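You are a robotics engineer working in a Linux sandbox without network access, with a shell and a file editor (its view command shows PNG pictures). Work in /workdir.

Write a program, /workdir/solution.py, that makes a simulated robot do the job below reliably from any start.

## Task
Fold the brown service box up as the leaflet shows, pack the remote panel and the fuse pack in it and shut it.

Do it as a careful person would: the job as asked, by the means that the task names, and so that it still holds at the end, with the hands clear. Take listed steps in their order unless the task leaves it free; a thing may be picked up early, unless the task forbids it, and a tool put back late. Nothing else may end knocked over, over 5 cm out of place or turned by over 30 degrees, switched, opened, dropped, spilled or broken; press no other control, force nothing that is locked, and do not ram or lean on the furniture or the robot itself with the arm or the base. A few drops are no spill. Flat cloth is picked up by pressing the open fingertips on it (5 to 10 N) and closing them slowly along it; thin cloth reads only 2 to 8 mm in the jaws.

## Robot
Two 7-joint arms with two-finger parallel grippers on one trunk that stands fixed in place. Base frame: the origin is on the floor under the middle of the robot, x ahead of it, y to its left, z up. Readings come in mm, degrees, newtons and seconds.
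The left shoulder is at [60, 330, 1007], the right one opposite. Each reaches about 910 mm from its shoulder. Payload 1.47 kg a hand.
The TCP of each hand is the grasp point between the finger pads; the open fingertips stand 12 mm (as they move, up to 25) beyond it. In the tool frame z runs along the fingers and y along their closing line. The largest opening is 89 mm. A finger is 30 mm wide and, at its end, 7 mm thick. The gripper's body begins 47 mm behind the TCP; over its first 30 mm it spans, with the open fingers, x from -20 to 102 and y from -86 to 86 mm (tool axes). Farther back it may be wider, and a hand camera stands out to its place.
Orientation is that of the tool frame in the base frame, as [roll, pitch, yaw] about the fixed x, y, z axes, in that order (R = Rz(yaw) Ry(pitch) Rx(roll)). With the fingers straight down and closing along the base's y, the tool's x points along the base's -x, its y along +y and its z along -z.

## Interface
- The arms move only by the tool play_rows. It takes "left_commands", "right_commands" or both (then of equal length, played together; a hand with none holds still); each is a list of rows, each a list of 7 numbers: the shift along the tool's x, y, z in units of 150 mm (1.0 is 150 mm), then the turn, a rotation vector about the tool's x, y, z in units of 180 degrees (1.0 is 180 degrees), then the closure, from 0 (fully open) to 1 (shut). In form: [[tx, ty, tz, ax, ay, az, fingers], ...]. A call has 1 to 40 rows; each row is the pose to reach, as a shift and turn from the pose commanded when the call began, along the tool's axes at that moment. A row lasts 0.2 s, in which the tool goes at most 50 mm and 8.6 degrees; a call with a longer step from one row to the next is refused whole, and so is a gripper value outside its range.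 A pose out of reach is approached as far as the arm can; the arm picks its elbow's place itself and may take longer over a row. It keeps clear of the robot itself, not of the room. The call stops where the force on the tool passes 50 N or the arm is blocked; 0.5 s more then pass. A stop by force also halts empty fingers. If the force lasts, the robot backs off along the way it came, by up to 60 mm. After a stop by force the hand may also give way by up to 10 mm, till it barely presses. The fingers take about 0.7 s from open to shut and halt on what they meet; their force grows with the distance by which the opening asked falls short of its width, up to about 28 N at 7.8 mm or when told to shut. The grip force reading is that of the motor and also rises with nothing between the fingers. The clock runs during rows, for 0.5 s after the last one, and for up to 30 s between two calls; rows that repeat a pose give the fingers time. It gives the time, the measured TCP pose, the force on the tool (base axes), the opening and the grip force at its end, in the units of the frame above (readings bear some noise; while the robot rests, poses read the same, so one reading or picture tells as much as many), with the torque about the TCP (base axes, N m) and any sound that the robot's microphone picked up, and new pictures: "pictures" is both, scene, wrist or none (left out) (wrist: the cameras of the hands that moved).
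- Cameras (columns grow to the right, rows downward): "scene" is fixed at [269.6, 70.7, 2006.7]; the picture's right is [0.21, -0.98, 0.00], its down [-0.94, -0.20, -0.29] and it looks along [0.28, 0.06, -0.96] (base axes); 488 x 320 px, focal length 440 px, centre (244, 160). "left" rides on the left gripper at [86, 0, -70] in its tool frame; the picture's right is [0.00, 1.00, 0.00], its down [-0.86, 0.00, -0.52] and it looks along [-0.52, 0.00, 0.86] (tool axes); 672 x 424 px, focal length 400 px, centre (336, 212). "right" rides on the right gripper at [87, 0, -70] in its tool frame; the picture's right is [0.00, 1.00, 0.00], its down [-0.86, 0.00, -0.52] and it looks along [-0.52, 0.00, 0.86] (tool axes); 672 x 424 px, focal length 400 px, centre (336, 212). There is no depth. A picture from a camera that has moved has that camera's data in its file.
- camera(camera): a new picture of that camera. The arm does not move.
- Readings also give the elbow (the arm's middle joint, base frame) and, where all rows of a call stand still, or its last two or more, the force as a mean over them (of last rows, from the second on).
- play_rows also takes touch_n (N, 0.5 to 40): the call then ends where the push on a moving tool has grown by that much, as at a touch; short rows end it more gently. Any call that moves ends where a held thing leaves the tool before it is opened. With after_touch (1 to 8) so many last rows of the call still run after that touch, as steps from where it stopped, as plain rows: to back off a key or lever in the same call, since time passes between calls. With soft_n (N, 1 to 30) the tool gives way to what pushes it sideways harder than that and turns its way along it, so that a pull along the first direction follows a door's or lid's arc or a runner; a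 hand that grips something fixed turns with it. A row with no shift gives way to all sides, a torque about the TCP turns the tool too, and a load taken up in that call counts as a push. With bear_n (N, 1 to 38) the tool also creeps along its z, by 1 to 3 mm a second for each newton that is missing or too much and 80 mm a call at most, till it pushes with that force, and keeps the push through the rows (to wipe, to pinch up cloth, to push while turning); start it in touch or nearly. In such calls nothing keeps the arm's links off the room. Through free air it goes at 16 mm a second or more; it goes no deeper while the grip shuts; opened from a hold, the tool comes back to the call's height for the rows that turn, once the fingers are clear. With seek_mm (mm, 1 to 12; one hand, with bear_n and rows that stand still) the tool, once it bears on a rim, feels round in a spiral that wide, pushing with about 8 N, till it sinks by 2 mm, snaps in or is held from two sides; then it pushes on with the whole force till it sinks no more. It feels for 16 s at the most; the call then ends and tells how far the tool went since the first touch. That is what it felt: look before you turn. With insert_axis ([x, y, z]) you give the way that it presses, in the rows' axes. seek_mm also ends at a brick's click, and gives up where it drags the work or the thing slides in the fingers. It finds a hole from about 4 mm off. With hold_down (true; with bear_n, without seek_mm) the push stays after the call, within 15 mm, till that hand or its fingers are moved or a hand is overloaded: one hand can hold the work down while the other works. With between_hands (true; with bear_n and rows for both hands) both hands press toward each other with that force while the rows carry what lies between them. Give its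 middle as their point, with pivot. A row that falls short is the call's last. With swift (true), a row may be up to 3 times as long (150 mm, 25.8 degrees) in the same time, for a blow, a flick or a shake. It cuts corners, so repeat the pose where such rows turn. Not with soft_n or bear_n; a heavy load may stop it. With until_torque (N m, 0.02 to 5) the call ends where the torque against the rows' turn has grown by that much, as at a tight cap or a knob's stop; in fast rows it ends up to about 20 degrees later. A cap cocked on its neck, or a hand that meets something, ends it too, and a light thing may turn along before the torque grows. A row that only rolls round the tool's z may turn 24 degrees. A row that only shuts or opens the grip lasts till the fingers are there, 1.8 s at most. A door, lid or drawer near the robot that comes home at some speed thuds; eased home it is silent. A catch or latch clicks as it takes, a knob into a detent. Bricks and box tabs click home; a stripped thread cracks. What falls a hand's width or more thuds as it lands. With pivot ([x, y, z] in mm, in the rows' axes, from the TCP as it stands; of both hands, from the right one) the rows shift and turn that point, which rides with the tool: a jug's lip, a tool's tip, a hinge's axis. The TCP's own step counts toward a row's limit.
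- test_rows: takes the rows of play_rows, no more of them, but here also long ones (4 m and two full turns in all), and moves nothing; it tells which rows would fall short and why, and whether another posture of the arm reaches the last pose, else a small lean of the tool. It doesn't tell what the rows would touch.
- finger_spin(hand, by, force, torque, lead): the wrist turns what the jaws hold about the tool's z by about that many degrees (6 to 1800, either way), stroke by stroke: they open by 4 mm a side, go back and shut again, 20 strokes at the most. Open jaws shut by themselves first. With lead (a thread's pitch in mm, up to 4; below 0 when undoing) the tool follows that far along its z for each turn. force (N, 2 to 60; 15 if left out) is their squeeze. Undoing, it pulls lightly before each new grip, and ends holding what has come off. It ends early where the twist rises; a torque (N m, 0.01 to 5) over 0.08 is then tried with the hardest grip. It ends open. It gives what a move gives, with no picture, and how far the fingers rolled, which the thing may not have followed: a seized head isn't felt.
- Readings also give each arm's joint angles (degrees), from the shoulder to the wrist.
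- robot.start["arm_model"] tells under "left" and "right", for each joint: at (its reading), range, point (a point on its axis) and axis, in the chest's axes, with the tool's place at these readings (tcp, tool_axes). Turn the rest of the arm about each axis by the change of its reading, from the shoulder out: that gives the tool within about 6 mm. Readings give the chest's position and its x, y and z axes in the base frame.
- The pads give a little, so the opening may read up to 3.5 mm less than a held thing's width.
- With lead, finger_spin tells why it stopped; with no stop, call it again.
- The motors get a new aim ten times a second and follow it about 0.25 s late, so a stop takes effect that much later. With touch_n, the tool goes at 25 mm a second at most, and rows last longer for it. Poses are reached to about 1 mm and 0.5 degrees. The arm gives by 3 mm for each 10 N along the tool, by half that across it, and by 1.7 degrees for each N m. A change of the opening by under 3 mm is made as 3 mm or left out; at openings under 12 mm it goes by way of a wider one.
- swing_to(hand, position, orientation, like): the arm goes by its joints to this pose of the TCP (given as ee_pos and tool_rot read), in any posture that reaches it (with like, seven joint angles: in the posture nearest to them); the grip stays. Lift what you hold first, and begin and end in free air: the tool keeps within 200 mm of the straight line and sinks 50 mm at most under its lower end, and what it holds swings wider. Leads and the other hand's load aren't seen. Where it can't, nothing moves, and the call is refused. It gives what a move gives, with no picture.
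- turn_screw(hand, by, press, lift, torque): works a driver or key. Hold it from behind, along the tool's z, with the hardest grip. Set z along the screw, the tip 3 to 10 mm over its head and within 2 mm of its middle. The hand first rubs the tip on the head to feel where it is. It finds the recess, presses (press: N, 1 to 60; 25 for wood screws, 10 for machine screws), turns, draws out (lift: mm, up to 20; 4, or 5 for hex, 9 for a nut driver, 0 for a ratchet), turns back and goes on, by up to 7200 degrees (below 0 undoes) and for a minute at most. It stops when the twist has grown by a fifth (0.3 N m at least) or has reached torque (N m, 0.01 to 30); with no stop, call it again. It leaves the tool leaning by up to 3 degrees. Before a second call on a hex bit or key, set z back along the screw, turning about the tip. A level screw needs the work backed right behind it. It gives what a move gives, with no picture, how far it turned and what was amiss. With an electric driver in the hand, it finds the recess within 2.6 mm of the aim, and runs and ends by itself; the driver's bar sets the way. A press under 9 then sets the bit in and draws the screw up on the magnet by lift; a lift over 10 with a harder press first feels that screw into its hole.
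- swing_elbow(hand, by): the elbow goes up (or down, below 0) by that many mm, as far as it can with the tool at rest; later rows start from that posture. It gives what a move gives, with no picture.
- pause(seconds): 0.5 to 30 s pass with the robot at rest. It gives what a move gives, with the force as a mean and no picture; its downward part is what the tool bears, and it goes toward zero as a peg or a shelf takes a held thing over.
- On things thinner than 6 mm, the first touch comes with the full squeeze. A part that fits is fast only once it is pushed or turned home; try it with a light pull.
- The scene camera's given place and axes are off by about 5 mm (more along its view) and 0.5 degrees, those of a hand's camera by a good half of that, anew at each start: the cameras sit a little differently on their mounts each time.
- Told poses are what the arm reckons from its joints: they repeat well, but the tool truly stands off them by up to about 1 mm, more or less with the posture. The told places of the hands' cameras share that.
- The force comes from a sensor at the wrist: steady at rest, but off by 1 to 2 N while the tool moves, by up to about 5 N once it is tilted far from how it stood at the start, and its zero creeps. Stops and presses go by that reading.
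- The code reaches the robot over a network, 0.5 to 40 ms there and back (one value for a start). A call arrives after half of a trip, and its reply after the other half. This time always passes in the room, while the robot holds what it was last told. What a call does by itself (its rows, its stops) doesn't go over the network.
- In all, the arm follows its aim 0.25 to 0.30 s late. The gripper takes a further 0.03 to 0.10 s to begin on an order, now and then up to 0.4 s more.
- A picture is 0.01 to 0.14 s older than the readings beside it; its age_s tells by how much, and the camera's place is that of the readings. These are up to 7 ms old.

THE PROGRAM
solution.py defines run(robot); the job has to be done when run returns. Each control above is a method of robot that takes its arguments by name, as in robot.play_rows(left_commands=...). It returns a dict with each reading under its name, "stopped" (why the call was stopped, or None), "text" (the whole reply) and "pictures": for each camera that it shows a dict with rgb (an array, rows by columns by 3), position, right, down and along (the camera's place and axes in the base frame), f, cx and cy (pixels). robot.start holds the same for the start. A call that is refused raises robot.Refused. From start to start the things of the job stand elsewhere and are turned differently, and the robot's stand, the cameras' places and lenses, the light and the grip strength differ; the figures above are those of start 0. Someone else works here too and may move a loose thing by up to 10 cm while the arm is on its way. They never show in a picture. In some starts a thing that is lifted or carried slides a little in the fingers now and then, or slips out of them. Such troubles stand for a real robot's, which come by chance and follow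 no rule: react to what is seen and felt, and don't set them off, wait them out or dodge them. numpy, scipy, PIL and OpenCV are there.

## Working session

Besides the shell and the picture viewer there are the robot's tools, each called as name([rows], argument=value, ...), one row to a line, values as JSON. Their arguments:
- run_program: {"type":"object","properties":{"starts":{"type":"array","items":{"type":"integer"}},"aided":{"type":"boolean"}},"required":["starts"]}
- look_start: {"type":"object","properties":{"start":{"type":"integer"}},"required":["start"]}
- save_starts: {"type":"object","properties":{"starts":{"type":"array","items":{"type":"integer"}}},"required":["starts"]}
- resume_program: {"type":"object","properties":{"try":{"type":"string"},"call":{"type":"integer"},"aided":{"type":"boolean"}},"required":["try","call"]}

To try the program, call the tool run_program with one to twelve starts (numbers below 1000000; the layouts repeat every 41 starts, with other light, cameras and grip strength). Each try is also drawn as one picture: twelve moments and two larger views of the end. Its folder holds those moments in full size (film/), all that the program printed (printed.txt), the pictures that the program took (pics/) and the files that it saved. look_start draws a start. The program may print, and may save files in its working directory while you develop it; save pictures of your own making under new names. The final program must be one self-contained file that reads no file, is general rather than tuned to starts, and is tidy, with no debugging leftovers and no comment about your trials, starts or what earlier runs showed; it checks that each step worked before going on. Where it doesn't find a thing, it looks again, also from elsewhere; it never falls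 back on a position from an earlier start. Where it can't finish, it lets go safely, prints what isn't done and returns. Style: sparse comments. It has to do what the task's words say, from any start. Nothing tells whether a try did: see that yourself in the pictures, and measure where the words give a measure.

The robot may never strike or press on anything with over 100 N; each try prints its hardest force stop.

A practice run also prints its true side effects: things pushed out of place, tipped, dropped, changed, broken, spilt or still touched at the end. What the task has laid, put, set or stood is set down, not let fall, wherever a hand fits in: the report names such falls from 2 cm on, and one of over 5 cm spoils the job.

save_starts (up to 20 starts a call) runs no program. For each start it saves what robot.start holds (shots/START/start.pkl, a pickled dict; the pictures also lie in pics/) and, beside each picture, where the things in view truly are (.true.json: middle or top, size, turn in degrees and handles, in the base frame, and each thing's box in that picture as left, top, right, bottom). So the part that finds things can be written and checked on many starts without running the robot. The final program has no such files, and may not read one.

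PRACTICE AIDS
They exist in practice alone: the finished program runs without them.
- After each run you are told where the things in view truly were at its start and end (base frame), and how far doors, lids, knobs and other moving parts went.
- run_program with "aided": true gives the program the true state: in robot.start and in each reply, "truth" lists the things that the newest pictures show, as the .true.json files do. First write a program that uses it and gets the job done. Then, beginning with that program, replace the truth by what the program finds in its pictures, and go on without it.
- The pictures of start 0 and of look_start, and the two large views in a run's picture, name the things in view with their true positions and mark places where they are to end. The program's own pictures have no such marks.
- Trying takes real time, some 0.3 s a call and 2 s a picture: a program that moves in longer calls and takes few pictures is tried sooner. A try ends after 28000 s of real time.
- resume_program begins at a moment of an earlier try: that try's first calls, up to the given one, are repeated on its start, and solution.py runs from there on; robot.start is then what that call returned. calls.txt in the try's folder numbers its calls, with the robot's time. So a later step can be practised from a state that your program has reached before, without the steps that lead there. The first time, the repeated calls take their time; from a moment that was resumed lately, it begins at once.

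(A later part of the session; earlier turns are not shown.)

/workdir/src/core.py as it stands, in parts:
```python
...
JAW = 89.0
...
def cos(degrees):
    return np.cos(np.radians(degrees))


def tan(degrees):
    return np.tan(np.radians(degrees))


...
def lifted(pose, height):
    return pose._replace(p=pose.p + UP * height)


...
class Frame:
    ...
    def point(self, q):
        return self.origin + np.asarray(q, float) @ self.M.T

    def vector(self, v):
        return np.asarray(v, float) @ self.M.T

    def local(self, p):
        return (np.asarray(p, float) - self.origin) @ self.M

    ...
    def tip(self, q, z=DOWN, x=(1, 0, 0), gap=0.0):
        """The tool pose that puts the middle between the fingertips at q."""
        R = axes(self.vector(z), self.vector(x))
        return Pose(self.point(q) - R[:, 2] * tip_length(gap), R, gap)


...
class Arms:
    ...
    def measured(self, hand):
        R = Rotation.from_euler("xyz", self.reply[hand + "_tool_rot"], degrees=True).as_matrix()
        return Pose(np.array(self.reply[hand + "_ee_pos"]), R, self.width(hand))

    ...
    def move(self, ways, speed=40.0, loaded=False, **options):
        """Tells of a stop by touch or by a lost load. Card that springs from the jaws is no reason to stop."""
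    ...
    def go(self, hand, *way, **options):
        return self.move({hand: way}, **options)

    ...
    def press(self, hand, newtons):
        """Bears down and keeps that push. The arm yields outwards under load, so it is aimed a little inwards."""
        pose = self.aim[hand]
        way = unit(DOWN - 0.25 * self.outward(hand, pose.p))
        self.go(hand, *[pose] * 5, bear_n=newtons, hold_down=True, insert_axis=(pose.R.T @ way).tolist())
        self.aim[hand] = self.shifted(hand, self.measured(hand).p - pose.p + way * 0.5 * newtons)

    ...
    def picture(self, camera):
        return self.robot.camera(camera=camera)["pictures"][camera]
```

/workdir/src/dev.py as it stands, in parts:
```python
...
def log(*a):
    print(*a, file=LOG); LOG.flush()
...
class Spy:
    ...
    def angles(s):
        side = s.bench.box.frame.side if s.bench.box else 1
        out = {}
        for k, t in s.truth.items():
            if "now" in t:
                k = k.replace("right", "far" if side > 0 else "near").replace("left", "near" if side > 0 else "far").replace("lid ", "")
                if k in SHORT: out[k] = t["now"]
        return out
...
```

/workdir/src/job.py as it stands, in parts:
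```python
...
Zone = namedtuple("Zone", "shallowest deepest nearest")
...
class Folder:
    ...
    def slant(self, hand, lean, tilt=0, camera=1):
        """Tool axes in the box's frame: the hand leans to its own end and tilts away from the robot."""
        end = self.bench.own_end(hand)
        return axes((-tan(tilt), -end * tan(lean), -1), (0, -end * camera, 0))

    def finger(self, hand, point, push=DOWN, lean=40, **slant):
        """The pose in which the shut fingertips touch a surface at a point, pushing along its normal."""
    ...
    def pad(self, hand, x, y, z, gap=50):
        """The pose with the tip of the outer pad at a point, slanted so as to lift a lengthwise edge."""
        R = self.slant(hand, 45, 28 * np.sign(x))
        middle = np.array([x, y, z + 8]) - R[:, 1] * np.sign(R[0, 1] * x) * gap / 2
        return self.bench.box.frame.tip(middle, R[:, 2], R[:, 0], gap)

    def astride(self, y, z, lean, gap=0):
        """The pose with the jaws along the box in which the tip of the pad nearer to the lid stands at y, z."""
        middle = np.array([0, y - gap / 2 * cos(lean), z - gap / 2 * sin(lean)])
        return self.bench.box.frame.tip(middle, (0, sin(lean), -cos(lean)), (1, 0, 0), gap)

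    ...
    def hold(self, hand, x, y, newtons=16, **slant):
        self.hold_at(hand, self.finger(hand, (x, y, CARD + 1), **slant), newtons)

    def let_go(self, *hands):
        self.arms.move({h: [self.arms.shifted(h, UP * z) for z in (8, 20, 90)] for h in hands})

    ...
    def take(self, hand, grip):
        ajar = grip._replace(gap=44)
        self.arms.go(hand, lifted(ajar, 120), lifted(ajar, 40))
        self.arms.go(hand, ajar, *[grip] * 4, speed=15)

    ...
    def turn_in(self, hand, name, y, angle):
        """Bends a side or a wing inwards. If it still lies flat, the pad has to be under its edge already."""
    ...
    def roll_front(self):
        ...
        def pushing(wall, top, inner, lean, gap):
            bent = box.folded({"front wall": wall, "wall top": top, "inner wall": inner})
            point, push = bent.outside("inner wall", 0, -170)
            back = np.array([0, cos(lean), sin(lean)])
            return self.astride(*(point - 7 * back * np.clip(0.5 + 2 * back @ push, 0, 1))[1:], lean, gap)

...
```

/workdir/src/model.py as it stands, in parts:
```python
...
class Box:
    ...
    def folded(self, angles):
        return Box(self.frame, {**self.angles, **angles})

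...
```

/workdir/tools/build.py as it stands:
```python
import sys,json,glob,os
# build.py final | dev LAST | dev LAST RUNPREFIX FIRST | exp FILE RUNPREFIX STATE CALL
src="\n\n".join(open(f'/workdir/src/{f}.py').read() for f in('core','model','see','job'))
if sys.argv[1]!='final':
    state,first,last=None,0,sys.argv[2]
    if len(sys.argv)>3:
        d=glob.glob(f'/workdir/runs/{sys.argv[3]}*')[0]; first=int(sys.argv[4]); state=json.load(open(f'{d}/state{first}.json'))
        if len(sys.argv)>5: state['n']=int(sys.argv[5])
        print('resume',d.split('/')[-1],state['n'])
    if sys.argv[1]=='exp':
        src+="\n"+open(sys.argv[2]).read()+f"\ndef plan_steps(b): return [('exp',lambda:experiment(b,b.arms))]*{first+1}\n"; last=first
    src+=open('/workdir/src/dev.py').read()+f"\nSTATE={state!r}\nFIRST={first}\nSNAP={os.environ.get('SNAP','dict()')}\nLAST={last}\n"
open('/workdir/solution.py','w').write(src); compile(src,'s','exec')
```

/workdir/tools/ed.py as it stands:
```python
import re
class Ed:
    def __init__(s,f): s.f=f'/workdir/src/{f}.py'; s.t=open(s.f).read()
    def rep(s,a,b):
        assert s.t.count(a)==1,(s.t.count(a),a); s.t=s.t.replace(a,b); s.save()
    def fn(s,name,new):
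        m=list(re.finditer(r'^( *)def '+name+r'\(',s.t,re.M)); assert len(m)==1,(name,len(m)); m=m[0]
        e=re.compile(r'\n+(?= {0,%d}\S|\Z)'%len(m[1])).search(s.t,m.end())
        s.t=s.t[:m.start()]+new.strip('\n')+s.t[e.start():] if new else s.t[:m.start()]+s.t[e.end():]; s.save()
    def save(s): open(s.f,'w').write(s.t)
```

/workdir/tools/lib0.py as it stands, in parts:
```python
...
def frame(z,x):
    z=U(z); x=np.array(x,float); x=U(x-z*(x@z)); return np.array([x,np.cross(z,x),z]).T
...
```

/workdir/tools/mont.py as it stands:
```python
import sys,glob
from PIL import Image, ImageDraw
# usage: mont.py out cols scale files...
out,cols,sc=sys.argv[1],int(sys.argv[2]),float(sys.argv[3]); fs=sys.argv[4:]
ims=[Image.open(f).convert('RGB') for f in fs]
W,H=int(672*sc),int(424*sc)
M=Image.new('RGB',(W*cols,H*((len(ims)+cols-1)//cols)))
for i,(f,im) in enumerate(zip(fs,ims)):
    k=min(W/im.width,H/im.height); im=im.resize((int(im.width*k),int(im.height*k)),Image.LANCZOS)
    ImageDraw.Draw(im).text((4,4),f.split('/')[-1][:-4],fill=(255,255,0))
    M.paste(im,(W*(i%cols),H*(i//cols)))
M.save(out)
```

```bash
cd /workdir; for s in 70 66 44; do tools/lg 050_start$s 4 5 | head -19 | cut -c1-120; done
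```

```text
== 4 measure the right camera (call 75)
  LOOK 83 True q=1.00 at 498.2 15.2 -5.4 err 0.2 -3.8 -0.4 edge 417/-5.3 
== 5 raise the far side (call 84)
85 far_side l(115 -38 32) g76 r(-122 37 -9) g0 Ns=-3 tilt=14 
86 far_side l(86 -38 32) g76 
87 far_side l(98 -38 25) g50 r(-123 36 70) g0 tilt=2 
88 hold_at r(20 25 12) g0 tilt=0 
90 turn_in l(31 -38 51) g50 
91 turn_in l(71 -83 119) g50 
  LOOK 95 True q=0.87 at 485.1 18.4 -3.9 err 0.1 -1.6 0.1  Fs=-2/0
97 far_side l(115 -37 33) g76 r(-123 34 -12) g0 tilt=15 
98 far_side l(86 -37 33) g76 
99 far_side l(98 -37 26) g50 r(-122 35 71) g0 tilt=3 
100 hold_at r(20 23 12) g0 tilt=0 
102 turn_in l(31 -37 51) g50 
103 turn_in l(71 -82 121) g50 
  LOOK 106 True q=0.97 at 472.6 19.4 -2.0 err 0.6 0.4 -0.0  Fs=-0/1
108 far_side l(115 -37 33) g76 r(-122 34 -15) g0 tilt=16 
109 far_side l(86 -37 33) g76 
== 4 measure the right camera (call 67)
  LOOK 75 True q=0.93 at 385.1 -46.4 -0.9 err -0.9 -3.4 0.1 edge 309/-1.3 
== 5 raise the far side (call 76)
77 far_side l(116 -39 32) g76 r(-123 34 -9) g0 Ns=-2 tilt=14 
78 far_side l(88 -38 32) g76 
79 far_side l(97 -38 25) g50 r(-123 35 71) g0 tilt=3 
80 hold_at r(20 24 13) g0 tilt=0 
82 turn_in l(31 -38 51) g50 
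83 turn_in l(70 -83 120) g50 
  LOOK 87 True q=0.88 at 370.5 -44.7 1.0 err -0.5 -0.7 0.0  Fs=-4/0
89 far_side l(115 -36 33) g76 r(-123 34 -12) g0 tilt=15 
90 far_side l(87 -38 32) g76 
91 far_side l(98 -38 26) g50 r(-122 34 71) g0 tilt=3 
92 hold_at r(20 24 13) g0 tilt=0 
94 turn_in l(30 -38 50) g50 
95 turn_in l(71 -84 120) g50 
  LOOK 98 True q=0.89 at 357.9 -46.2 2.6 err -0.1 -0.2 -0.4  Fs=-1/0
  LOOK 103 True q=0.99 at 357.9 -46.0 2.6 err -0.1 -0.0 -0.4 edge 309/-1.3 
  LOOK 109 True q=0.99 at 378.1 -46.4 -1.3 err -0.9 -0.4 -0.3 edge 309/-1.5 
== 4 measure the right camera (call 66)
  LOOK 74 True q=0.99 at 437.0 -42.7 -0.3 err 1.0 -1.7 -0.3 edge 374/-0.6 
== 5 raise the far side (call 75)
76 far_side l(115 -39 32) g76 r(-123 35 -13) g0 tilt=15 
77 far_side l(87 -38 31) g76 
78 far_side l(99 -39 26) g50 r(-123 35 71) g0 tilt=4 
79 hold_at r(19 24 13) g0 F(-1 0 4) Fs=4 tilt=1 
80 hold_at r(19 24 12) g0 F(-5 -1 21) Fs=8 
81 turn_in l(32 -38 50) g50 Fs=0 
82 turn_in l(72 -83 119) g50 
  LOOK 85 True q=0.99 at 426.6 -43.6 1.2 err -0.4 -0.6 0.2  Fs=-1/0
87 far_side l(115 -38 31) g76 r(-121 35 -14) g0 tilt=15 
88 far_side l(87 -38 31) g76 
89 far_side l(99 -38 25) g50 r(-121 35 72) g0 tilt=3 
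90 hold_at r(21 24 14) g0 F(0 1 3) Fs=3 tilt=1 
91 hold_at r(20 25 12) g0 F(-3 -1 18) Fs=1 
92 turn_in l(32 -38 49) g50 
93 turn_in l(72 -83 118) g50 
  LOOK 97 True q=0.98 at 415.1 -46.1 2.7 err 0.1 -1.1 -0.3  Fs=22/1
```

```bash
cd /workdir && for d in runs/041_start6 runs/044_start40 runs/044_start17 runs/048_start40 runs/050_start65; do echo $d; awk '/^== /{s=$2} s==4||s==5' $d/log.txt | grep -E "LOOK|far_side|hold" | sed -E 's/ q\([^)]*\)//g' | head -7 | cut -c1-110; done
```

```text
runs/041_start6
  LOOK 89 True q=0.98 at 533.1 111.7 2.0 err 6.1 -2.3 0.0 edge 492/2.0 
91 far_side l(126 -38 26) g50 r(-109 37 1) g0 tilt=10 
92 far_side l(101 -38 26) g50 
93 far_side r(-112 39 78) g0 tilt=8 
94 hold_at r(21 23 15) g0 F(0 -0 7) Fs=8 tilt=3 
95 hold_at r(21 23 12) g0 F(-1 -0 18) Fs=17 tilt=0 
  LOOK 101 True q=0.90 at 524.2 114.1 3.9 err 0.2 -0.9 -0.1  Fs=66/67
runs/044_start40
  LOOK 164 True q=0.94 at 464.0 -50.7 -2.5 err -0.0 5.3 -0.5 edge 424/-1.9 
166 far_side l(-115 40 -1) g0 r(126 -37 26) g50 tilt=11 
167 far_side r(99 -37 26) g50 
168 far_side l(-112 40 78) g0 tilt=9 
169 hold_at l(20 22 16) g0 F(-2 1 8) Fs=11 tilt=4 
170 hold_at l(20 22 12) g0 F(-1 0 18) Fs=20 tilt=0 
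  LOOK 176 True q=0.88 at 460.3 -54.5 -3.9 err -0.7 2.5 0.1  Fs=65/68
runs/044_start17
  LOOK 116 True q=0.93 at 356.0 70.0 5.2 err -3.0 -2.0 -0.8 edge 325/5.5 
118 far_side l(-113 39 -2) g0 r(125 -38 26) g52 tilt=11 
119 far_side r(98 -38 26) g52 Ns=-2 
120 far_side l(-113 39 78) g0 tilt=9 
121 hold_at l(19 23 15) g0 F(-1 1 8) Fs=10 tilt=3 
122 hold_at l(19 22 11) g0 F(3 -2 16) Fs=18 tilt=0 
  LOOK 128 True q=0.88 at 354.1 72.5 3.9 err -0.9 1.5 -0.1  Fs=65/67
runs/048_start40
  LOOK 84 True q=0.92 at 503.6 -5.7 -2.2 err -0.4 5.3 -0.2 edge 424/-1.7 
86 far_side l(-121 27 -4) g0 F(1 -0 2) r(125 -38 25) g50 Ns=-6 tilt=8 
87 far_side r(99 -38 25) g50 tilt=10 
88 far_side l(-122 27 72) g0 Ns=-1 tilt=6 
89 hold_at l(20 23 13) g0 F(-1 -2 4) Fs=6 tilt=1 
90 hold_at l(20 23 12) g0 F(-3 0 19) Fs=9 
  LOOK 96 True q=0.96 at 493.0 -11.6 -4.6 err -0.0 1.4 -0.6  Fs=61/62
runs/050_start65
  LOOK 69 True q=0.95 at 387.2 78.4 5.7 err 0.2 1.4 -0.3 edge 314/5.5 
71 far_side l(-119 35 -10) g0 F(1 0 2) r(114 -37 32) g76 Ns=-5 tilt=14 
72 far_side r(87 -39 32) g76 F(2 -1 1) tilt=16 
73 far_side l(-122 36 69) g0 r(97 -38 25) g50 Ns=-1 tilt=0 
74 hold_at l(20 24 12) g0 F(-0 2 2) 
75 hold_at l(20 24 11) g0 F(-1 1 20) 
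  LOOK 81 True q=0.94 at 369.2 78.1 3.8 err -0.8 0.1 -0.2  Fs=-2/0
```

```bash
cd /workdir/tools && python3 - <<'E'
from ed import Ed
j=Ed('job')
j.rep("Zone(40, 80, 385)","Zone(42, 50, 385)")
j.rep('''    def pad(self, hand, x, y, z, gap=50):''','''    def pad(self, hand, x, y, z):''')
j.rep("R = self.slant(hand, 45, 28 * np.sign(x))","R, gap = self.slant(hand, 45, 28 * np.sign(x)), 50")
j.fn('far_side','''
    def far_side(self):
        """Pressing the overhang down rocks the far edge up."""
        hand, holder = self.bench.front_hand, self.bench.lid_hand
        if self.bench.box.angles["far side"] <= 22:
            depth = self.bench.edge.local(self.bench.box.frame.point((0, 40, 0)))[0]
            drop = 33 * (110 - depth) / (131 + depth) - 2
            rock = [self.finger(holder, (-110, 40, z), lean=3) for z in (70, 10, 3, 0, -drop / 2, -drop)]
            self.arms.move({holder: rock, hand: [self.pad(hand, 148, -38, z) for z in (70, 20, 6)]})
            self.arms.go(hand, self.pad(hand, 121, -38, 6), speed=10)
            self.arms.go(holder, *rock[::-1])
        self.hold(holder, 20, 35, 18)
        self.turn_in(hand, "far side", -38, 134)
        self.let_go(holder)
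''')
E
cd ..; tools/lg 050_start65 9 10 | head -44 | cut -c1-150; echo; tools/lg 050_start55 10 10 | cut -c1-150
```

```text
== 9 raise the front wall (call 142)
143 take l(-95 5 63) g45 
144 take l(-93 3 23) g3 F(2 0 4) G25 Ns=90 
145 prop l(-81 7 45) g3 G25 r(-49 -208 13) g0 bw=2 lid=2 Ns=86 tilt=6 
146 prop r(-50 -178 13) g0 fw=2 
147 raise_front l(-80 4 23) g3 F(-13 11 33) G24 bw=0 lid=-0 Ns=91 fw=13 wt=7 iw=6 tilt=0 
148 raise_front r(-49 -90 78) g0 fw=87 Ffe=88 Nfe=90 
149 raise_front r(-50 -207 97) g0 fw=43 Ffe=85 wt=1 iw=1 Nfe=88 
150 release l(-95 5 143) g36 Ns=70 Nfe=85 
  LOOK 152 True q=0.99 at 415.4 82.5 6.0 err -1.6 1.5 -0.0  fw=42/43 Fs=57/60 Ns=68/70
== 10 roll it over the ears (call 153)
154 stand_sides l(10 83 76) g87 
155 stand_sides l(1 82 50) g88 F(0 0 4) Fs=75 Ns=82 
156 stand_sides l(-1 83 40) g89 F(0 0 4) Fs=84 Ns=90 Nfe=87 
157 roll_front r(1 -186 46) g0 Fs=91 Ns=92 Ffe=88 
158 roll_front r(3 -68 12) g33 F(1 -4 6) G4 fw=90 Ffe=90 wt=87 iw=61 Nfe=90 
159 lock_tabs r(3 -76 11) g16 F(1 -8 7) G8 wt=74 iw=96 
160 lock_tabs r(2 -79 9) g10 F(2 -4 5) G13 wt=69 iw=111 
161 lock_tabs r(2 -79 7) g9 F(2 -4 4) G12 Nbe=87 
162 lock_tabs r(1 -77 66) g24 bw=2 Fbe=89 Nbe=89 fw=58 wt=46 iw=64 tilt=2 
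163 lock_tabs r(1 -74 52) g0 F(-0 0 3) bw=0 Fbe=88 Nbe=87 fw=46 wt=51 iw=73 tilt=0 
164 lock_tabs r(1 -74 52) g0 F(-2 -1 14) 
165 lock_tabs r(1 -74 51) g0 F(-4 -4 24) wt=47 iw=77 
166 lock_tabs r(1 -74 51) g0 F(-8 -5 36) fw=47 wt=43 iw=81 
167 withdraw l(-4 85 55) g87 Fbe=85 Nbe=84 stopped in row 3 (left hand): the held thing left the tool; the commanded pose is now the measured one
168 withdraw l(-2 84 194) g87 Ffe=96 
169 withdraw r(-3 -78 191) g0 Fs=64 Ns=70 Ffe=90 iw=62 Nfe=85 
  LOOK 172 True q=0.98 at 417.1 82.7 5.7 err -0.9 1.7 -0.3  fw=47/48 Fs=61/64 Ns=69/70
174 stand_sides l(11 82 76) g87 
175 stand_sides l(2 83 48) g88 F(0 1 4) Fs=78 Ns=83 Ffe=85 
176 stand_sides l(-0 84 39) g89 F(-0 0 4) Fs=88 Ns=91 Nfe=88 
177 roll_front r(-0 -129 53) g89 Fs=92 Ffe=88 
178 roll_front r(-1 -68 7) g32 F(-0 3 -0) Fbe=87 Nbe=87 fw=87 wt=53 iw=99 
179 lock_tabs r(-0 -75 7) g14 F(0 -3 0) G4 fw=90 wt=60 iw=115 
180 lock_tabs r(-0 -77 7) g10 G17 wt=64 
181 lock_tabs r(0 -76 5) g9 G10 
182 lock_tabs r(-0 -76 67) g24 bw=2 Fbe=90 Nbe=90 fw=52 wt=45 iw=68 tilt=2 
183 lock_tabs r(-1 -74 52) g0 bw=0 Nbe=88 wt=48 iw=74 tilt=0 
184 lock_tabs r(-0 -74 51) g0 F(-2 -1 14) Fbe=88 
185 lock_tabs r(-0 -74 51) g0 F(-4 -4 24) iw=75 
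186 lock_tabs r(-0 -73 50) g0 F(-5 -4 34) wt=44 iw=78 
187 withdraw l(-4 86 59) g87 Fbe=86 Nbe=85 stopped in row 3 (left hand): the held thing left the tool; the commanded pose is now the measured one
188 withdraw l(-1 84 193) g87 fw=54 Ffe=94 
189 withdraw r(-5 -78 190) g0 Fs=66 Ns=71 fw=50 Ffe=90 wt=41 iw=63 Nfe=86 

== 10 roll it over the ears (call 156)
157 stand_sides l(10 82 76) g87 
158 stand_sides l(0 82 50) g88 F(0 0 4) Ns=83 Fs=75 
159 stand_sides l(-2 83 39) g90 F(-1 0 6) Nbe=82 Ns=92 Nfe=88 Fs=85 
160 roll_front r(1 -190 43) g0 Fs=90 Ffe=87 
161 roll_front r(2 -68 12) g32 F(0 -0 4) Nfe=90 fw=90 wt=98 iw=50 Ffe=90 
162 lock_tabs r(1 -76 11) g16 F(-2 -4 7) G6 wt=74 iw=97 
163 lock_tabs r(1 -79 9) g10 F(-1 -3 2) G14 wt=69 iw=111 
164 lock_tabs r(1 -78 7) g10 F(1 -4 4) G14 
165 lock_tabs r(-1 -77 66) g24 wt=71 iw=108 
166 lock_tabs r(-0 -75 53) g0 F(-1 -1 4) 
167 lock_tabs r(-0 -75 53) g0 F(-3 -2 13) 
168 lock_tabs r(-0 -75 52) g0 F(-6 -4 24) wt=74 iw=105 
169 lock_tabs r(-0 -75 52) g0 F(-8 -5 35) 
170 withdraw l(-5 85 59) g87 Nbe=80 Fbe=82 stopped in row 3 (left hand): the held thing left the tool; the commanded pose is now the measured one
171 withdraw l(-2 84 192) g87 Ns=90 wt=94 iw=86 heard: click, click
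172 withdraw r(-6 -80 191) g0 
  LOOK 175 True q=0.98 at 493.0 2.3 1.8 err 0.0 0.3 -0.2  fw=90/89 Fs=88/90 Ns=87/90
  LOOK 178 True q=0.99 at 493.1 2.8 1.8 err 0.1 0.8 -0.2  fw=89/89 Fs=88/90 Ns=87/90
```

```bash
cd /workdir; grep -n "Zone(4\|33 \* (110" src/job.py; cd tools && python3 - <<'E'
from ed import Ed
j=Ed('job')
j.rep('''        self.bench.box = box.folded({"wall top": 53, "inner wall": 42})
''','''        self.bench.box = box.folded({"wall top": 53, "inner wall": 42})
        # Sides pulled past upright would get under the wall top and jam it.
        self.arms.go(holder, *[lifted(self.arms.measured(holder), 2)._replace(gap=JAW)] * 2)
''')
j.rep('''    def roll_front(self):
        hand, box = self.bench.front_hand, self.bench.box
''','''    def roll_front(self):
        hand, holder, box = self.bench.front_hand, self.bench.lid_hand, self.bench.box
''')
j.rep('''        grip = taken._replace(p=taken.p + frame.vector((33 * cos(self.bench.box.angles["near side"]), 0, 0)))
''','''        self.take(holder, taken)
        shift = 33 * cos(self.bench.box.angles["near side"]), 0, (self.arms.measured(holder).p - taken.p)[2]
        grip = taken._replace(p=taken.p + frame.vector(shift))
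''')
j.rep('''        self.take(holder, taken)
        self.arms.move({holder: [grip,''','''        self.arms.move({holder: [grip,''')
E
cd ..; python3 tools/dry.py | cut -c1-60; python3 tools/build.py dev 10 050_start65 9
```

```text
3:ROCKING, OVERHANGING = Zone(42, 50, 385), Zone(40, 100, 452)
4:ANYWHERE, ON_TABLE = Zone(40, 126, 452), Zone(105, 165, 485)
390:            drop = 33 * (110 - depth) / (131 + depth) - 2
490 184 calls 370 s  step:reach/hands/table 0:500/375/412 1:
325 198 calls 410 s  step:reach/hands/table 0:500/375/359 1:
resume 050_start65 142
```

resume_program(try="050_start65", call=142, aided=true)

```text
start 65: the program ran to its end; ended at 440 s after 52 calls; force stops 0; side effects: none; picture: runs/051_start65/film.png
truly, at the start (base frame, mm): brown service box middle [457.0, 256.0, 741.0], turned 31.0 degrees; remote panel middle [581.0, -88.0, 751.0], turned -128.0 degrees; brown service box inside top [456.0, 257.0, 743.0], turned 31.0 degrees; fuse pack middle [652.0, 64.0, 752.0], turned -135.0 degrees; brown service box back wall middle [402.0, 346.0, 741.0], turned to -0.0 degrees (shut 90.0, open 0.0); brown service box right side middle [548.0, 311.0, 741.0], turned to -0.0 degrees (shut 90.0, open 0.0); brown service box right back ear middle [493.0, 401.0, 741.0], turned to 0.0 degrees (shut 90.0, open 0.0); brown service box lid middle [350.0, 433.0, 741.0], turned to -0.0 degrees (shut 90.0, open 0.0); brown service box left side middle [366.0, 201.0, 741.0], turned to 0.0 degrees (shut 90.0, open 0.0); brown service box left back ear middle [312.0, 291.0, 741.0], turned to 0.0 degrees (shut 90.0, open 0.0); brown service box right lid wing middle [430.0, 485.0, 741.0], turned to 0.0 degrees (shut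 90.0, open 0.0); brown service box front wall middle [512.0, 165.0, 741.0], turned to -0.0 degrees (shut 90.0, open 0.0); brown service box right front ear middle [603.0, 219.0, 741.0], turned to -0.0 degrees (shut 90.0, open 0.0); brown service box wall top middle [527.0, 141.0, 741.0], turned to -0.0 degrees (shut 90.0, open 0.0); brown service box left lid wing middle [266.0, 386.0, 741.0], turned to 0.0 degrees (shut 90.0, open 0.0); brown service box inner wall middle [541.0, 117.0, 741.0], turned to 0.0 degrees (shut 90.0, open 0.0)
truly, at the end (base frame, mm): brown service box middle [422.0, 76.0, 742.0], turned 5.0 degrees; remote panel middle [589.0, -240.0, 751.0], turned -80.0 degrees; brown service box inside top [422.0, 78.0, 743.0], turned 5.0 degrees; fuse pack middle [447.0, -255.0, 752.0], turned -79.0 degrees; brown service box wall top middle [429.0, -2.0, 791.0], turned to 80.8 degrees (shut 90.0, open 0.0); brown service box front wall middle [430.0, -5.0, 766.0], turned to 89.5 degrees (shut 90.0, open 0.0); brown service box right front ear middle [481.0, 3.0, 765.0], turned to 89.6 degrees (shut 90.0, open 0.0); brown service box inner wall middle [429.0, 2.0, 767.0], turned to 98.3 degrees (shut 90.0, open 0.0); brown service box lid flap middle [393.0, 378.0, 742.0], turned to 0.0 degrees (shut 90.0, open 0.0); brown service box lid middle [402.0, 282.0, 741.0], turned to 0.0 degrees (shut 90.0, open 0.0); brown service box right lid wing middle [497.0, 295.0, 742.0], turned to 0.1 degrees (shut 90.0, open 0.0); brown service box right side middle [502.0, 84.0, 766.0], turned to 91.4 degrees (shut 90.0, open 0.0); brown service box left lid wing middle [307.0, 276.0, 742.0], turned to 0.0 degrees (shut 90.0, open 0.0); brown service box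 left side middle [341.0, 68.0, 766.0], turned to 91.6 degrees (shut 90.0, open 0.0); brown service box right back ear middle [468.0, 164.0, 765.0], turned to 79.6 degrees (shut 90.0, open 0.0); brown service box back wall middle [412.0, 182.0, 742.0], turned to -0.0 degrees (shut 90.0, open 0.0)
truly, parts that move: brown service box back wall turns from 90 (shut) to 0 (open) degrees: -0 at the start, -0.2 to 12.4 on the way, -0 at the end; brown service box right side turns from 90 (shut) to 0 (open) degrees: -0 at the start, -0 to 121.9 on the way, 91.4 at the end; brown service box right back ear turns from 90 (shut) to 0 (open) degrees: 0 at the start, 0 to 161 on the way, 79.6 at the end; brown service box lid turns from 90 (shut) to 0 (open) degrees: -0 at the start, -0 to 1.7 on the way, 0 at the end; brown service box left side turns from 90 (shut) to 0 (open) degrees: 0 at the start, -4.7 to 135 on the way, 91.6 at the end; brown service box left back ear turns from 90 (shut) to 0 (open) degrees: 0 at the start, -1.4 to 162.8 on the way, 78.1 at the end; brown service box right lid wing turns from 90 (shut) to 0 (open) degrees: 0 at the start, 0 to 0.1 on the way, 0.1 at the end; brown service box front wall turns from 90 (shut) to 0 (open) degrees: -0 at the start, -0 to 90.5 on the way, 89.5 at the end
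```

```bash
cd /workdir && tools/lg 051 | head -45 | cut -c1-140
```

```text
== 9 raise the front wall (call 142)
143 take l(-96 6 62) g45 Ffe=85 Nfe=85 Fs=60 Fbe=86 Ns=66 Nbe=85 
144 take l(-94 5 21) g3 F(-5 7 19) G25 Ns=90 
145 prop l(-82 8 45) g3 G25 r(-50 -208 14) g0 lid=2 Ns=85 bw=2 tilt=6 
146 prop r(-50 -178 13) g0 
147 raise_front l(-80 5 21) g3 F(-9 12 23) G25 iw=6 wt=7 fw=13 lid=-0 Ns=90 bw=0 tilt=0 
148 raise_front r(-50 -89 79) g0 Ffe=88 Nfe=89 fw=87 
149 raise_front r(-50 -207 98) g0 Ffe=85 Nfe=86 iw=1 wt=1 fw=41 
150 release l(-97 5 141) g36 Ns=69 
  LOOK 152 True q=0.97 at 418.0 82.2 5.5 err -1.0 1.2 0.5  fw=40/41 Fs=57/60 Ns=68/69
== 10 roll it over the ears (call 153)
154 stand_sides l(10 83 75) g87 
155 stand_sides l(-0 82 49) g88 F(0 -0 4) Fs=76 Ns=82 
156 stand_sides l(-2 83 39) g89 F(-0 -0 5) Fs=86 Ns=91 
157 roll_front r(1 -188 43) g0 Ffe=87 Nfe=88 Fs=91 
158 roll_front r(3 -69 18) g37 F(-3 -7 18) G12 Ffe=90 Nfe=90 iw=58 wt=99 fw=90 
159 roll_front l(-4 83 34) g90 F(-1 0 7) 
160 lock_tabs r(3 -69 19) g36 F(-3 -2 17) G20 
161 lock_tabs r(3 -69 19) g36 F(-4 -3 19) G20 
162 lock_tabs r(4 -69 19) g36 F(-4 -3 17) G19 
163 lock_tabs r(4 -69 19) g36 F(-2 -2 18) G20 
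164 lock_tabs r(4 -69 20) g35 F(-2 -3 19) G21 
165 lock_tabs r(4 -69 20) g35 F(-3 -3 19) G20 iw=59 
166 lock_tabs r(4 -70 20) g35 F(-3 -4 19) G20 
167 lock_tabs r(4 -70 20) g35 F(-2 -3 18) G21 
168 lock_tabs r(0 -71 78) g36 iw=40 wt=70 fw=78 Nbe=87 bw=12 tilt=12 stopped in row 9 (left hand): the held thing left the tool; the command
169 lock_tabs r(0 -71 120) g36 Ffe=87 Nfe=88 iw=34 wt=57 fw=52 Fbe=78 Nbe=76 bw=0 tilt=0 
170 withdraw l(-5 84 193) g87 Ffe=85 Nfe=85 Fs=62 Ns=70 
171 withdraw r(-0 -71 280) g36 
  LOOK 174 True q=0.97 at 419.9 73.5 5.5 err -1.1 1.5 -0.5  fw=51/52 Fs=59/62 Ns=69/70
176 stand_sides l(10 84 75) g87 
177 stand_sides l(1 83 49) g88 F(0 1 4) Fs=77 Ns=82 
178 stand_sides l(-1 84 39) g90 F(0 1 5) Nfe=88 Fs=87 Ns=91 
179 roll_front r(-0 -128 53) g87 Ffe=89 Fs=92 
180 roll_front r(2 -68 14) g31 iw=68 wt=83 fw=88 stopped in row 21 (right hand): the held thing left the tool; the commanded pose is now the
181 roll_front r(1 -69 10) g31 F(1 1 3) 
182 roll_front l(-4 84 35) g90 F(0 -0 6) wt=85 
183 lock_tabs r(-0 -76 6) g16 F(0 -2 2) G6 iw=100 wt=72 
184 lock_tabs r(-0 -76 6) g10 F(2 -2 -2) G18 iw=109 fw=90 Fbe=81 Nbe=79 
185 lock_tabs r(1 -76 4) g9 G9 iw=101 wt=80 heard: click, click
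186 lock_tabs r(-0 -78 67) g24 
187 lock_tabs r(-1 -75 52) g0 
188 lock_tabs r(-1 -75 52) g0 F(-2 0 13) iw=98 
189 let_go l(-6 86 88) g87 r(-2 -78 100) g0 stopped in row 4 (left hand): the held thing left the tool; the commanded pose is now the measur
  LOOK 193 True q=0.99 at 420.5 76.9 5.4 err -1.5 0.9 0.4  fw=90/90 Fs=88/91 Ns=90/92
```

```bash
cd /workdir && cat > /tmp/e.py <<'E'
def experiment(b, arms):
    for c in ("right","left"): cv2.imwrite(f"x{c}.jpg", arms.picture(c)["rgb"][:, :, ::-1])
    log({k:v for k,v in arms.reply.items() if 'torque' in k or 'rot' in k or 'joint' in k})
E
python3 tools/build.py exp /tmp/e.py 051 10 161; ls runs/051_start65/film; sed -n '158,162p' runs/051_start65/calls.txt | cut -c1-100
```

```text
resume 051_start65 161
00_0s.png
01_26s.png
02_45s.png
03_72s.png
04_101s.png
05_120s.png
06_159s.png
07_190s.png
08_242s.png
09_303s.png
10_361s.png
11_440s.png
158 355.8 s play_rows
159 356.8 s play_rows
160 359.0 s play_rows
161 361.2 s play_rows
162 363.4 s play_rows
```

View /workdir/runs/051_start65/film/10_361s.png

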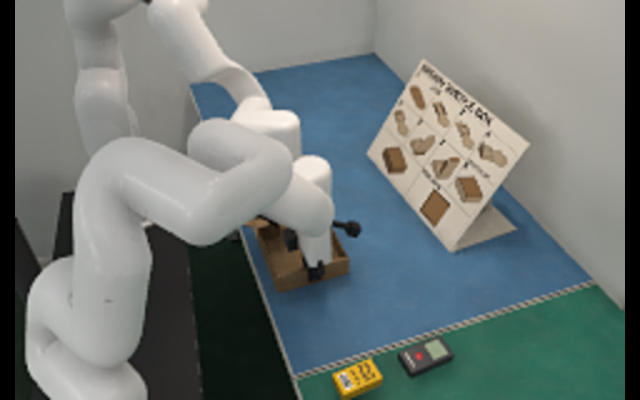

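resume_program(try="051_start65", call=161)

```text
start 65: the program ran to its end; ended at 361 s after 2 calls; force stops 0; side effects: service box front is still touched; service box inner is still touched; service box right back ear is still touched; service box left back ear is still touched; picture: runs/052_start65/film.png
truly, at the start (base frame, mm): brown service box middle [457.0, 256.0, 741.0], turned 31.0 degrees; remote panel middle [581.0, -88.0, 751.0], turned -128.0 degrees; brown service box inside top [456.0, 257.0, 743.0], turned 31.0 degrees; fuse pack middle [652.0, 64.0, 752.0], turned -135.0 degrees; brown service box back wall middle [402.0, 346.0, 741.0], turned to -0.0 degrees (shut 90.0, open 0.0); brown service box right side middle [548.0, 311.0, 741.0], turned to -0.0 degrees (shut 90.0, open 0.0); brown service box right back ear middle [493.0, 401.0, 741.0], turned to 0.0 degrees (shut 90.0, open 0.0); brown service box lid middle [350.0, 433.0, 741.0], turned to -0.0 degrees (shut 90.0, open 0.0); brown service box left side middle [366.0, 201.0, 741.0], turned to 0.0 degrees (shut 90.0, open 0.0); brown service box left back ear middle [312.0, 291.0, 741.0], turned to 0.0 degrees (shut 90.0, open 0.0); brown service box right lid wing middle [430.0, 485.0, 741.0], turned to 0.0 degrees (shut 90.0, open 0.0); brown service box front wall middle [512.0, 165.0, 741.0], turned to -0.0 degrees (shut 90.0, open 0.0); brown service box right front ear middle [603.0, 219.0, 741.0], turned to -0.0 degrees (shut 90.0, open 0.0); brown service box wall top middle [527.0, 141.0, 741.0], turned to -0.0 degrees (shut 90.0, open 0.0); brown service box left lid wing middle [266.0, 386.0, 741.0], turned to 0.0 degrees (shut 90.0,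 open 0.0); brown service box inner wall middle [541.0, 117.0, 741.0], turned to 0.0 degrees (shut 90.0, open 0.0)
truly, at the end (base frame, mm): brown service box middle [420.0, 81.0, 741.0], turned 5.0 degrees; remote panel middle [589.0, -240.0, 751.0], turned -80.0 degrees; brown service box inside top [420.0, 82.0, 743.0], turned 5.0 degrees; fuse pack middle [447.0, -255.0, 752.0], turned -79.0 degrees; brown service box wall top middle [427.0, 3.0, 790.0], turned to 98.3 degrees (shut 90.0, open 0.0); brown service box inner wall middle [426.0, 16.0, 767.0], turned to 58.1 degrees (shut 90.0, open 0.0); brown service box front wall middle [428.0, 0.0, 766.0], turned to 90.3 degrees (shut 90.0, open 0.0); brown service box back wall middle [410.0, 187.0, 741.0], turned to 0.0 degrees (shut 90.0, open 0.0); brown service box left back ear middle [359.0, 156.0, 765.0], turned to 85.7 degrees (shut 90.0, open 0.0); brown service box right front ear middle [479.0, 8.0, 765.0], turned to 89.8 degrees (shut 90.0, open 0.0); brown service box right back ear middle [466.0, 165.0, 765.0], turned to 86.6 degrees (shut 90.0, open 0.0); brown service box right side middle [500.0, 88.0, 766.0], turned to 91.6 degrees (shut 90.0, open 0.0); brown service box left side middle [339.0, 73.0, 766.0], turned to 91.6 degrees (shut 90.0, open 0.0); brown service box lid middle [400.0, 287.0, 742.0], turned to -0.0 degrees (shut 90.0, open 0.0); brown service box left lid wing middle [305.0, 281.0, 742.0], turned to 0.0 degrees (shut 90.0, open 0.0); brown service box right lid wing middle [496.0, 299.0, 742.0], turned to 0.1 degrees (shut 90.0, open 0.0)
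truly, parts that move: brown service box back wall turns from 90 (shut) to 0 (open) degrees: -0 at the start, -0.1 to 2.3 on the way, 0 at the end; brown service box right side turns from 90 (shut) to 0 (open) degrees: -0 at the start, -0 to 91.6 on the way, 91.6 at the end; brown service box right back ear turns from 90 (shut) to 0 (open) degrees: 0 at the start, 0 to 87.8 on the way, 86.6 at the end; brown service box lid turns from 90 (shut) to 0 (open) degrees: -0 at the start, -0 to 1.7 on the way, -0 at the end; brown service box left side turns from 90 (shut) to 0 (open) degrees: 0 at the start, 0 to 92 on the way, 91.6 at the end; brown service box left back ear turns from 90 (shut) to 0 (open) degrees: 0 at the start, 0 to 86.3 on the way, 85.7 at the end; brown service box right lid wing turns from 90 (shut) to 0 (open) degrees: 0 at the start, 0 to 0.1 on the way, 0.1 at the end; brown service box front wall turns from 90 (shut) to 0 (open) degrees: -0 at the start, -0 to 90.5 on the way, 90.3 at the end
```

```bash
cd /workdir && cat runs/052*/log.txt | cut -c1-500; python3 tools/mont.py /tmp/m.png 2 1 runs/052*/x*.jpg
```

```text
== 10 exp (call 161)
{'left_tool_rot': [179.8, 0.2, 95.3], 'left_ft_torque': [0.01, 0.08, -0.01], 'left_joint angles': [2.4, 4.4, 22.7, 147.1, -3.4, 28.6, 123.2], 'right_tool_rot': [-177.6, -0.6, 5.4], 'right_ft_torque': [-0.21, 0.07, -0.08], 'right_joint angles': [35.1, 21.7, 7.5, 122.8, -2.1, 33.8, 38.4], "right joints allow a turn about the tool's z of": [180.0, -250.0]}
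== 11 END (call 163)
```

View /tmp/m.png

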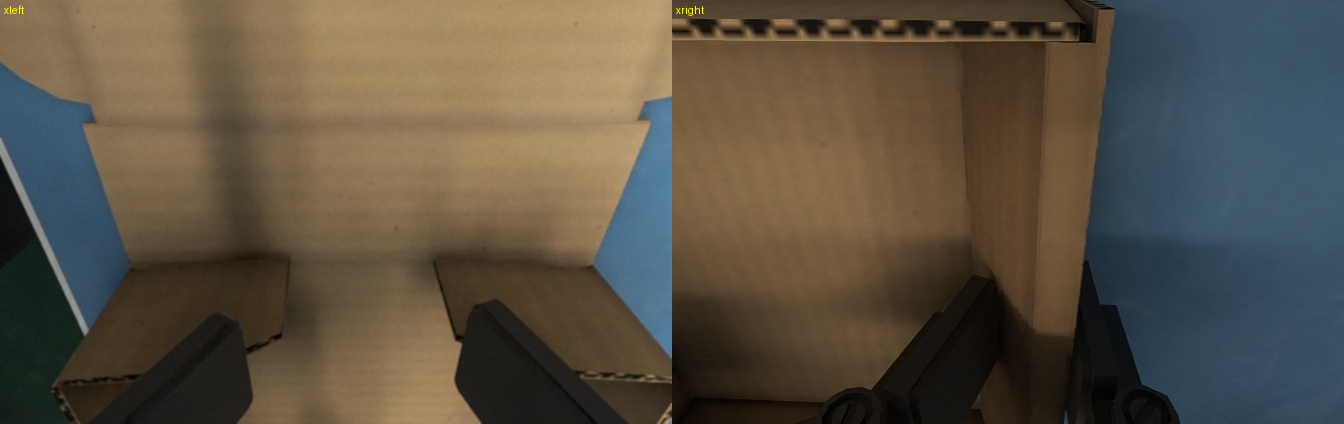

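```bash
cd /workdir; cd tools && python3 - <<'E'
from ed import Ed
j=Ed('job')
j.fn('stand_sides','''
    def on_ears(self, x, z, tilt=0):
        return self.bench.box.frame.tip((x, 83, z), (-tan(tilt), 0, -1), (0, 1, 0), JAW)

    def stand_sides(self):
        """One finger on each back ear, the far one first, pulls the sides upright and holds the box."""
        hand = self.bench.lid_hand
        way = [self.on_ears(*stage) for stage in (
            (10, 130, 11), (10, 76, 11), (8, 64, 11), (-6, 57, 11), (-8, 53, 6), (-4, 49), (0, 47))]
        self.arms.go(hand, *way[:2])
        self.arms.go(hand, *way[2:], speed=5)
        self.arms.press(hand, 12)
''')
j.rep("self.arms.go(holder, *[lifted(self.arms.measured(holder), 2)._replace(gap=JAW)] * 2)","self.arms.go(holder, *[self.on_ears(0, 43)] * 2, speed=8)")
j.rep('''pushing(90, 90, 30, 12, 44), pushing(90, 90, 50, 6, 36),
                     self.astride(-53, 8, 0, 32), speed=8)''','''pushing(90, 90, 30, 14, 44), pushing(90, 90, 50, 10, 34),
                     pushing(90, 90, 64, 8, 26), self.astride(-53.5, 8, 4, 31), speed=8)''')
j.rep("self.astride(-53, z, 0, 36) for z in (8, 8, 8, 120)","self.astride(-36, z, 0, 60) for z in (12, 12, 12, 120)")
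E
cd ..; python3 tools/build.py dev 10 051_start65 10
```

```text
resume 051_start65 153
```

resume_program(try="051_start65", call=153, aided=true)

```text
start 65: the program ran to its end; ended at 380 s after 16 calls; force stops 0; side effects: none; picture: runs/053_start65/film.png
truly, at the start (base frame, mm): brown service box middle [457.0, 256.0, 741.0], turned 31.0 degrees; remote panel middle [581.0, -88.0, 751.0], turned -128.0 degrees; brown service box inside top [456.0, 257.0, 743.0], turned 31.0 degrees; fuse pack middle [652.0, 64.0, 752.0], turned -135.0 degrees; brown service box back wall middle [402.0, 346.0, 741.0], turned to -0.0 degrees (shut 90.0, open 0.0); brown service box right side middle [548.0, 311.0, 741.0], turned to -0.0 degrees (shut 90.0, open 0.0); brown service box right back ear middle [493.0, 401.0, 741.0], turned to 0.0 degrees (shut 90.0, open 0.0); brown service box lid middle [350.0, 433.0, 741.0], turned to -0.0 degrees (shut 90.0, open 0.0); brown service box left side middle [366.0, 201.0, 741.0], turned to 0.0 degrees (shut 90.0, open 0.0); brown service box left back ear middle [312.0, 291.0, 741.0], turned to 0.0 degrees (shut 90.0, open 0.0); brown service box right lid wing middle [430.0, 485.0, 741.0], turned to 0.0 degrees (shut 90.0, open 0.0); brown service box front wall middle [512.0, 165.0, 741.0], turned to -0.0 degrees (shut 90.0, open 0.0); brown service box right front ear middle [603.0, 219.0, 741.0], turned to -0.0 degrees (shut 90.0, open 0.0); brown service box wall top middle [527.0, 141.0, 741.0], turned to -0.0 degrees (shut 90.0, open 0.0); brown service box left lid wing middle [266.0, 386.0, 741.0], turned to 0.0 degrees (shut 90.0, open 0.0); brown service box inner wall middle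 [541.0, 117.0, 741.0], turned to 0.0 degrees (shut 90.0, open 0.0)
truly, at the end (base frame, mm): brown service box middle [418.0, 82.0, 742.0], turned 5.0 degrees; remote panel middle [589.0, -240.0, 751.0], turned -80.0 degrees; brown service box inside top [418.0, 84.0, 743.0], turned 5.0 degrees; fuse pack middle [447.0, -255.0, 752.0], turned -79.0 degrees; brown service box wall top middle [426.0, 4.0, 791.0], turned to 80.7 degrees (shut 90.0, open 0.0); brown service box right front ear middle [478.0, 9.0, 766.0], turned to 89.6 degrees (shut 90.0, open 0.0); brown service box front wall middle [426.0, 0.0, 766.0], turned to 89.5 degrees (shut 90.0, open 0.0); brown service box inner wall middle [425.0, 7.0, 767.0], turned to 98.4 degrees (shut 90.0, open 0.0); brown service box lid flap middle [389.0, 384.0, 742.0], turned to 0.0 degrees (shut 90.0, open 0.0); brown service box left front ear middle [374.0, -1.0, 766.0], turned to 89.6 degrees (shut 90.0, open 0.0); brown service box lid middle [399.0, 288.0, 741.0], turned to 0.0 degrees (shut 90.0, open 0.0); brown service box right lid wing middle [494.0, 300.0, 742.0], turned to 0.1 degrees (shut 90.0, open 0.0); brown service box right side middle [500.0, 90.0, 766.0], turned to 89.7 degrees (shut 90.0, open 0.0); brown service box left lid wing middle [303.0, 282.0, 742.0], turned to 0.0 degrees (shut 90.0, open 0.0); brown service box left side middle [337.0, 74.0, 766.0], turned to 90.2 degrees (shut 90.0, open 0.0); brown service box right back ear middle [465.0, 169.0, 766.0], turned to 82.2 degrees (shut 90.0, open 0.0)
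truly, parts that move: brown service box back wall turns from 90 (shut) to 0 (open) degrees: -0 at the start, -0.1 to 2.3 on the way, -0 at the end; brown service box right side turns from 90 (shut) to 0 (open) degrees: -0 at the start, -0 to 91.6 on the way, 89.7 at the end; brown service box right back ear turns from 90 (shut) to 0 (open) degrees: 0 at the start, 0 to 86.5 on the way, 82.2 at the end; brown service box lid turns from 90 (shut) to 0 (open) degrees: -0 at the start, -0 to 1.7 on the way, 0 at the end; brown service box left side turns from 90 (shut) to 0 (open) degrees: 0 at the start, 0 to 92 on the way, 90.2 at the end; brown service box left back ear turns from 90 (shut) to 0 (open) degrees: 0 at the start, 0 to 85.5 on the way, 84.4 at the end; brown service box right lid wing turns from 90 (shut) to 0 (open) degrees: 0 at the start, 0 to 0.1 on the way, 0.1 at the end; brown service box front wall turns from 90 (shut) to 0 (open) degrees: -0 at the start, -0 to 90.5 on the way, 89.5 at the end
```

```bash
cd /workdir && tools/lg 053 | head -45 | cut -c1-140
```

```text
== 10 roll it over the ears (call 153)
154 stand_sides l(11 82 76) g87 Ffe=85 fw=41 Nfe=85 Fs=60 Fbe=86 Ns=69 Nbe=85 
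155 stand_sides l(1 81 49) g88 F(0 1 4) Fs=76 Ns=82 
156 stand_sides l(-1 82 40) g89 F(0 0 4) Nfe=87 Fs=85 Ns=90 
157 roll_front r(-1 -189 44) g0 Ffe=88 Fs=91 Fbe=84 Ns=92 
158 roll_front r(1 -69 11) g31 F(2 -2 5) G4 iw=52 wt=98 Ffe=90 fw=90 Nfe=90 
159 roll_front l(-2 85 34) g91 F(0 1 3) Fbe=82 
160 lock_tabs r(-1 -76 10) g17 F(-1 -4 6) G10 iw=93 wt=76 fw=89 
161 lock_tabs r(-1 -79 8) g10 F(2 -1 1) G11 iw=110 wt=70 Fbe=84 
162 lock_tabs r(-0 -79 5) g9 G11 iw=100 wt=81 heard: click, click
163 lock_tabs r(-1 -78 67) g24 
164 lock_tabs r(-1 -76 52) g0 
165 lock_tabs r(-1 -75 52) g0 F(-1 0 12) 
166 let_go l(-3 85 122) g89 r(-2 -77 133) g0 Ns=90 
  LOOK 168 True q=0.98 at 417.4 82.8 5.5 err -0.6 0.8 0.5  fw=90/90 Fs=86/90 Ns=88/90
== 11 END (call 169)
```

```bash
cd /workdir && cd tools && python3 - <<'E'
from ed import Ed
j=Ed('job')
j.rep('''        self.arms.go(hand, *way[2:], speed=5)
        self.arms.press(hand, 12)''','''        self.arms.go(hand, *way[2:], speed=5)
        self.arms.press(hand, 9)''')
j.rep("(-4, 49), (0, 47))]","(-4, 49), (0, 43))]")
E
cd ..; cat tools/show.py | head -30; python3 tools/show.py 050_start55 1 fit -1
```

```text
exec(open('/workdir/tools/L.py').read())
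# show.py RUN scale raw|fit look-numbers
L=looks(sys.argv[1]); ims=[]
for n in sys.argv[4:]:
    l=L[int(n.split('.')[0])]; b=l['box']
    if sys.argv[3]=='fit': b=fit_box(l['views'],b,[k for k,a in b.angles.items() if a])[0]
    ims+=[overlay(v,b if sys.argv[3]!='raw' else None) for i,v in enumerate(l['views']) if '.' not in n or int(n[-1])==i]
sheet(ims,min(len(ims),3 if len(ims)%3==0 else 2),float(sys.argv[2]))Traceback (most recent call last):
  File "/workdir/tools/show.py", line 5, in <module>
    l=L[int(n.split('.')[0])]; b=l['box']
      ~^^^^^^^^^^^^^^^^^^^^^^
KeyError: -1
```

View /tmp/m.png

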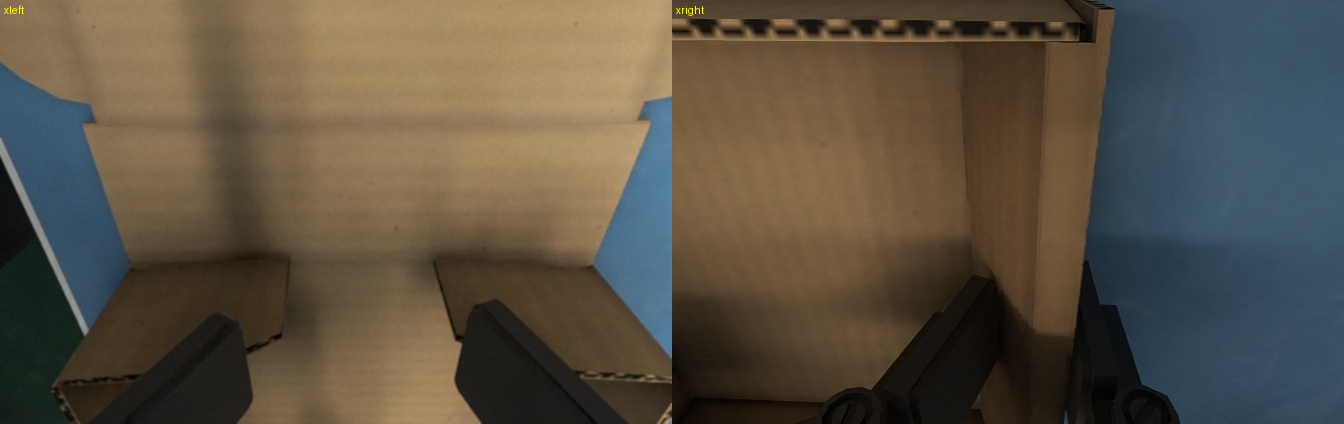

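```bash
cd /workdir && for s in 55 52 44; do tools/lg 050_start$s 14 18 | grep LOOK | sed -n '1p;$p' ; tools/lg 050_start$s 16 16 | grep LOOK; done; a=$(tools/lg 050_start55 16 16 | grep LOOK | awk '{print $2}'); b=$(tools/lg 050_start44 14 14 | grep LOOK | awk '{print $2}'); python3 tools/show.py 050_start44 0.8 fit $b; cp /tmp/m.png /tmp/a.png; python3 tools/show.py 050_start55 0.8 fit $a; python3 -c "
import cv2,numpy as np; cv2.imwrite('/tmp/m.png',np.vstack([cv2.imread('/tmp/m.png'),cv2.imread('/tmp/a.png')]))"
```

```text
  LOOK 237 True q=0.95 at 553.3 4.3 4.5 err 0.3 0.3 0.5  fw=89/90 bw=18/17 flap=60/64 Fs=87/89 Fw=84/87 Ns=86/90 Nw=83/86
  LOOK 312 True q=0.96 at 553.8 4.2 4.3 err -0.2 -0.8 0.3  fw=90/90 bw=90/90 lid=86/91 flap=71/89 Fs=88/89 Fw=85/88 Ns=88/89 Nw=80/88
  LOOK 306 True q=0.98 at 553.7 4.1 4.3 err -0.3 -0.9 0.3  fw=90/90 bw=89/90 lid=93/91 flap=70/89 Fs=87/89 Fw=84/88 Ns=88/89 Nw=83/88
  LOOK 262 True q=0.79 at 488.6 58.2 -5.2 err -1.4 0.2 -0.2  bw=16/18 flap=63/64 Fw=79/85 Nw=84/87
  LOOK 341 True q=0.95 at 489.7 59.8 -4.9 err -0.3 -0.2 0.1  bw=88/89 lid=87/93 flap=68/87 Fw=80/88 Nw=85/88
  LOOK 335 True q=0.95 at 489.8 59.8 -4.9 err -0.2 -0.2 0.1  bw=89/89 lid=87/93 flap=68/87 Fw=81/88 Nw=84/88
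  LOOK 235 True q=0.77 at 484.0 -54.8 1.2 err 1.0 -1.8 0.2  bw=18/18 flap=61/62 Fw=83/87 Nw=84/87
  LOOK 301 True q=0.88 at 481.3 -57.5 1.1 err -0.7 -0.5 -0.9  bw=86/89 lid=89/94 flap=67/86 Fw=80/88 Nw=97/88
  LOOK 295 True q=0.89 at 481.6 -56.8 1.0 err -0.4 0.2 -1.0  bw=86/89 lid=89/94 flap=66/86 Fw=80/88 Nw=90/88
```

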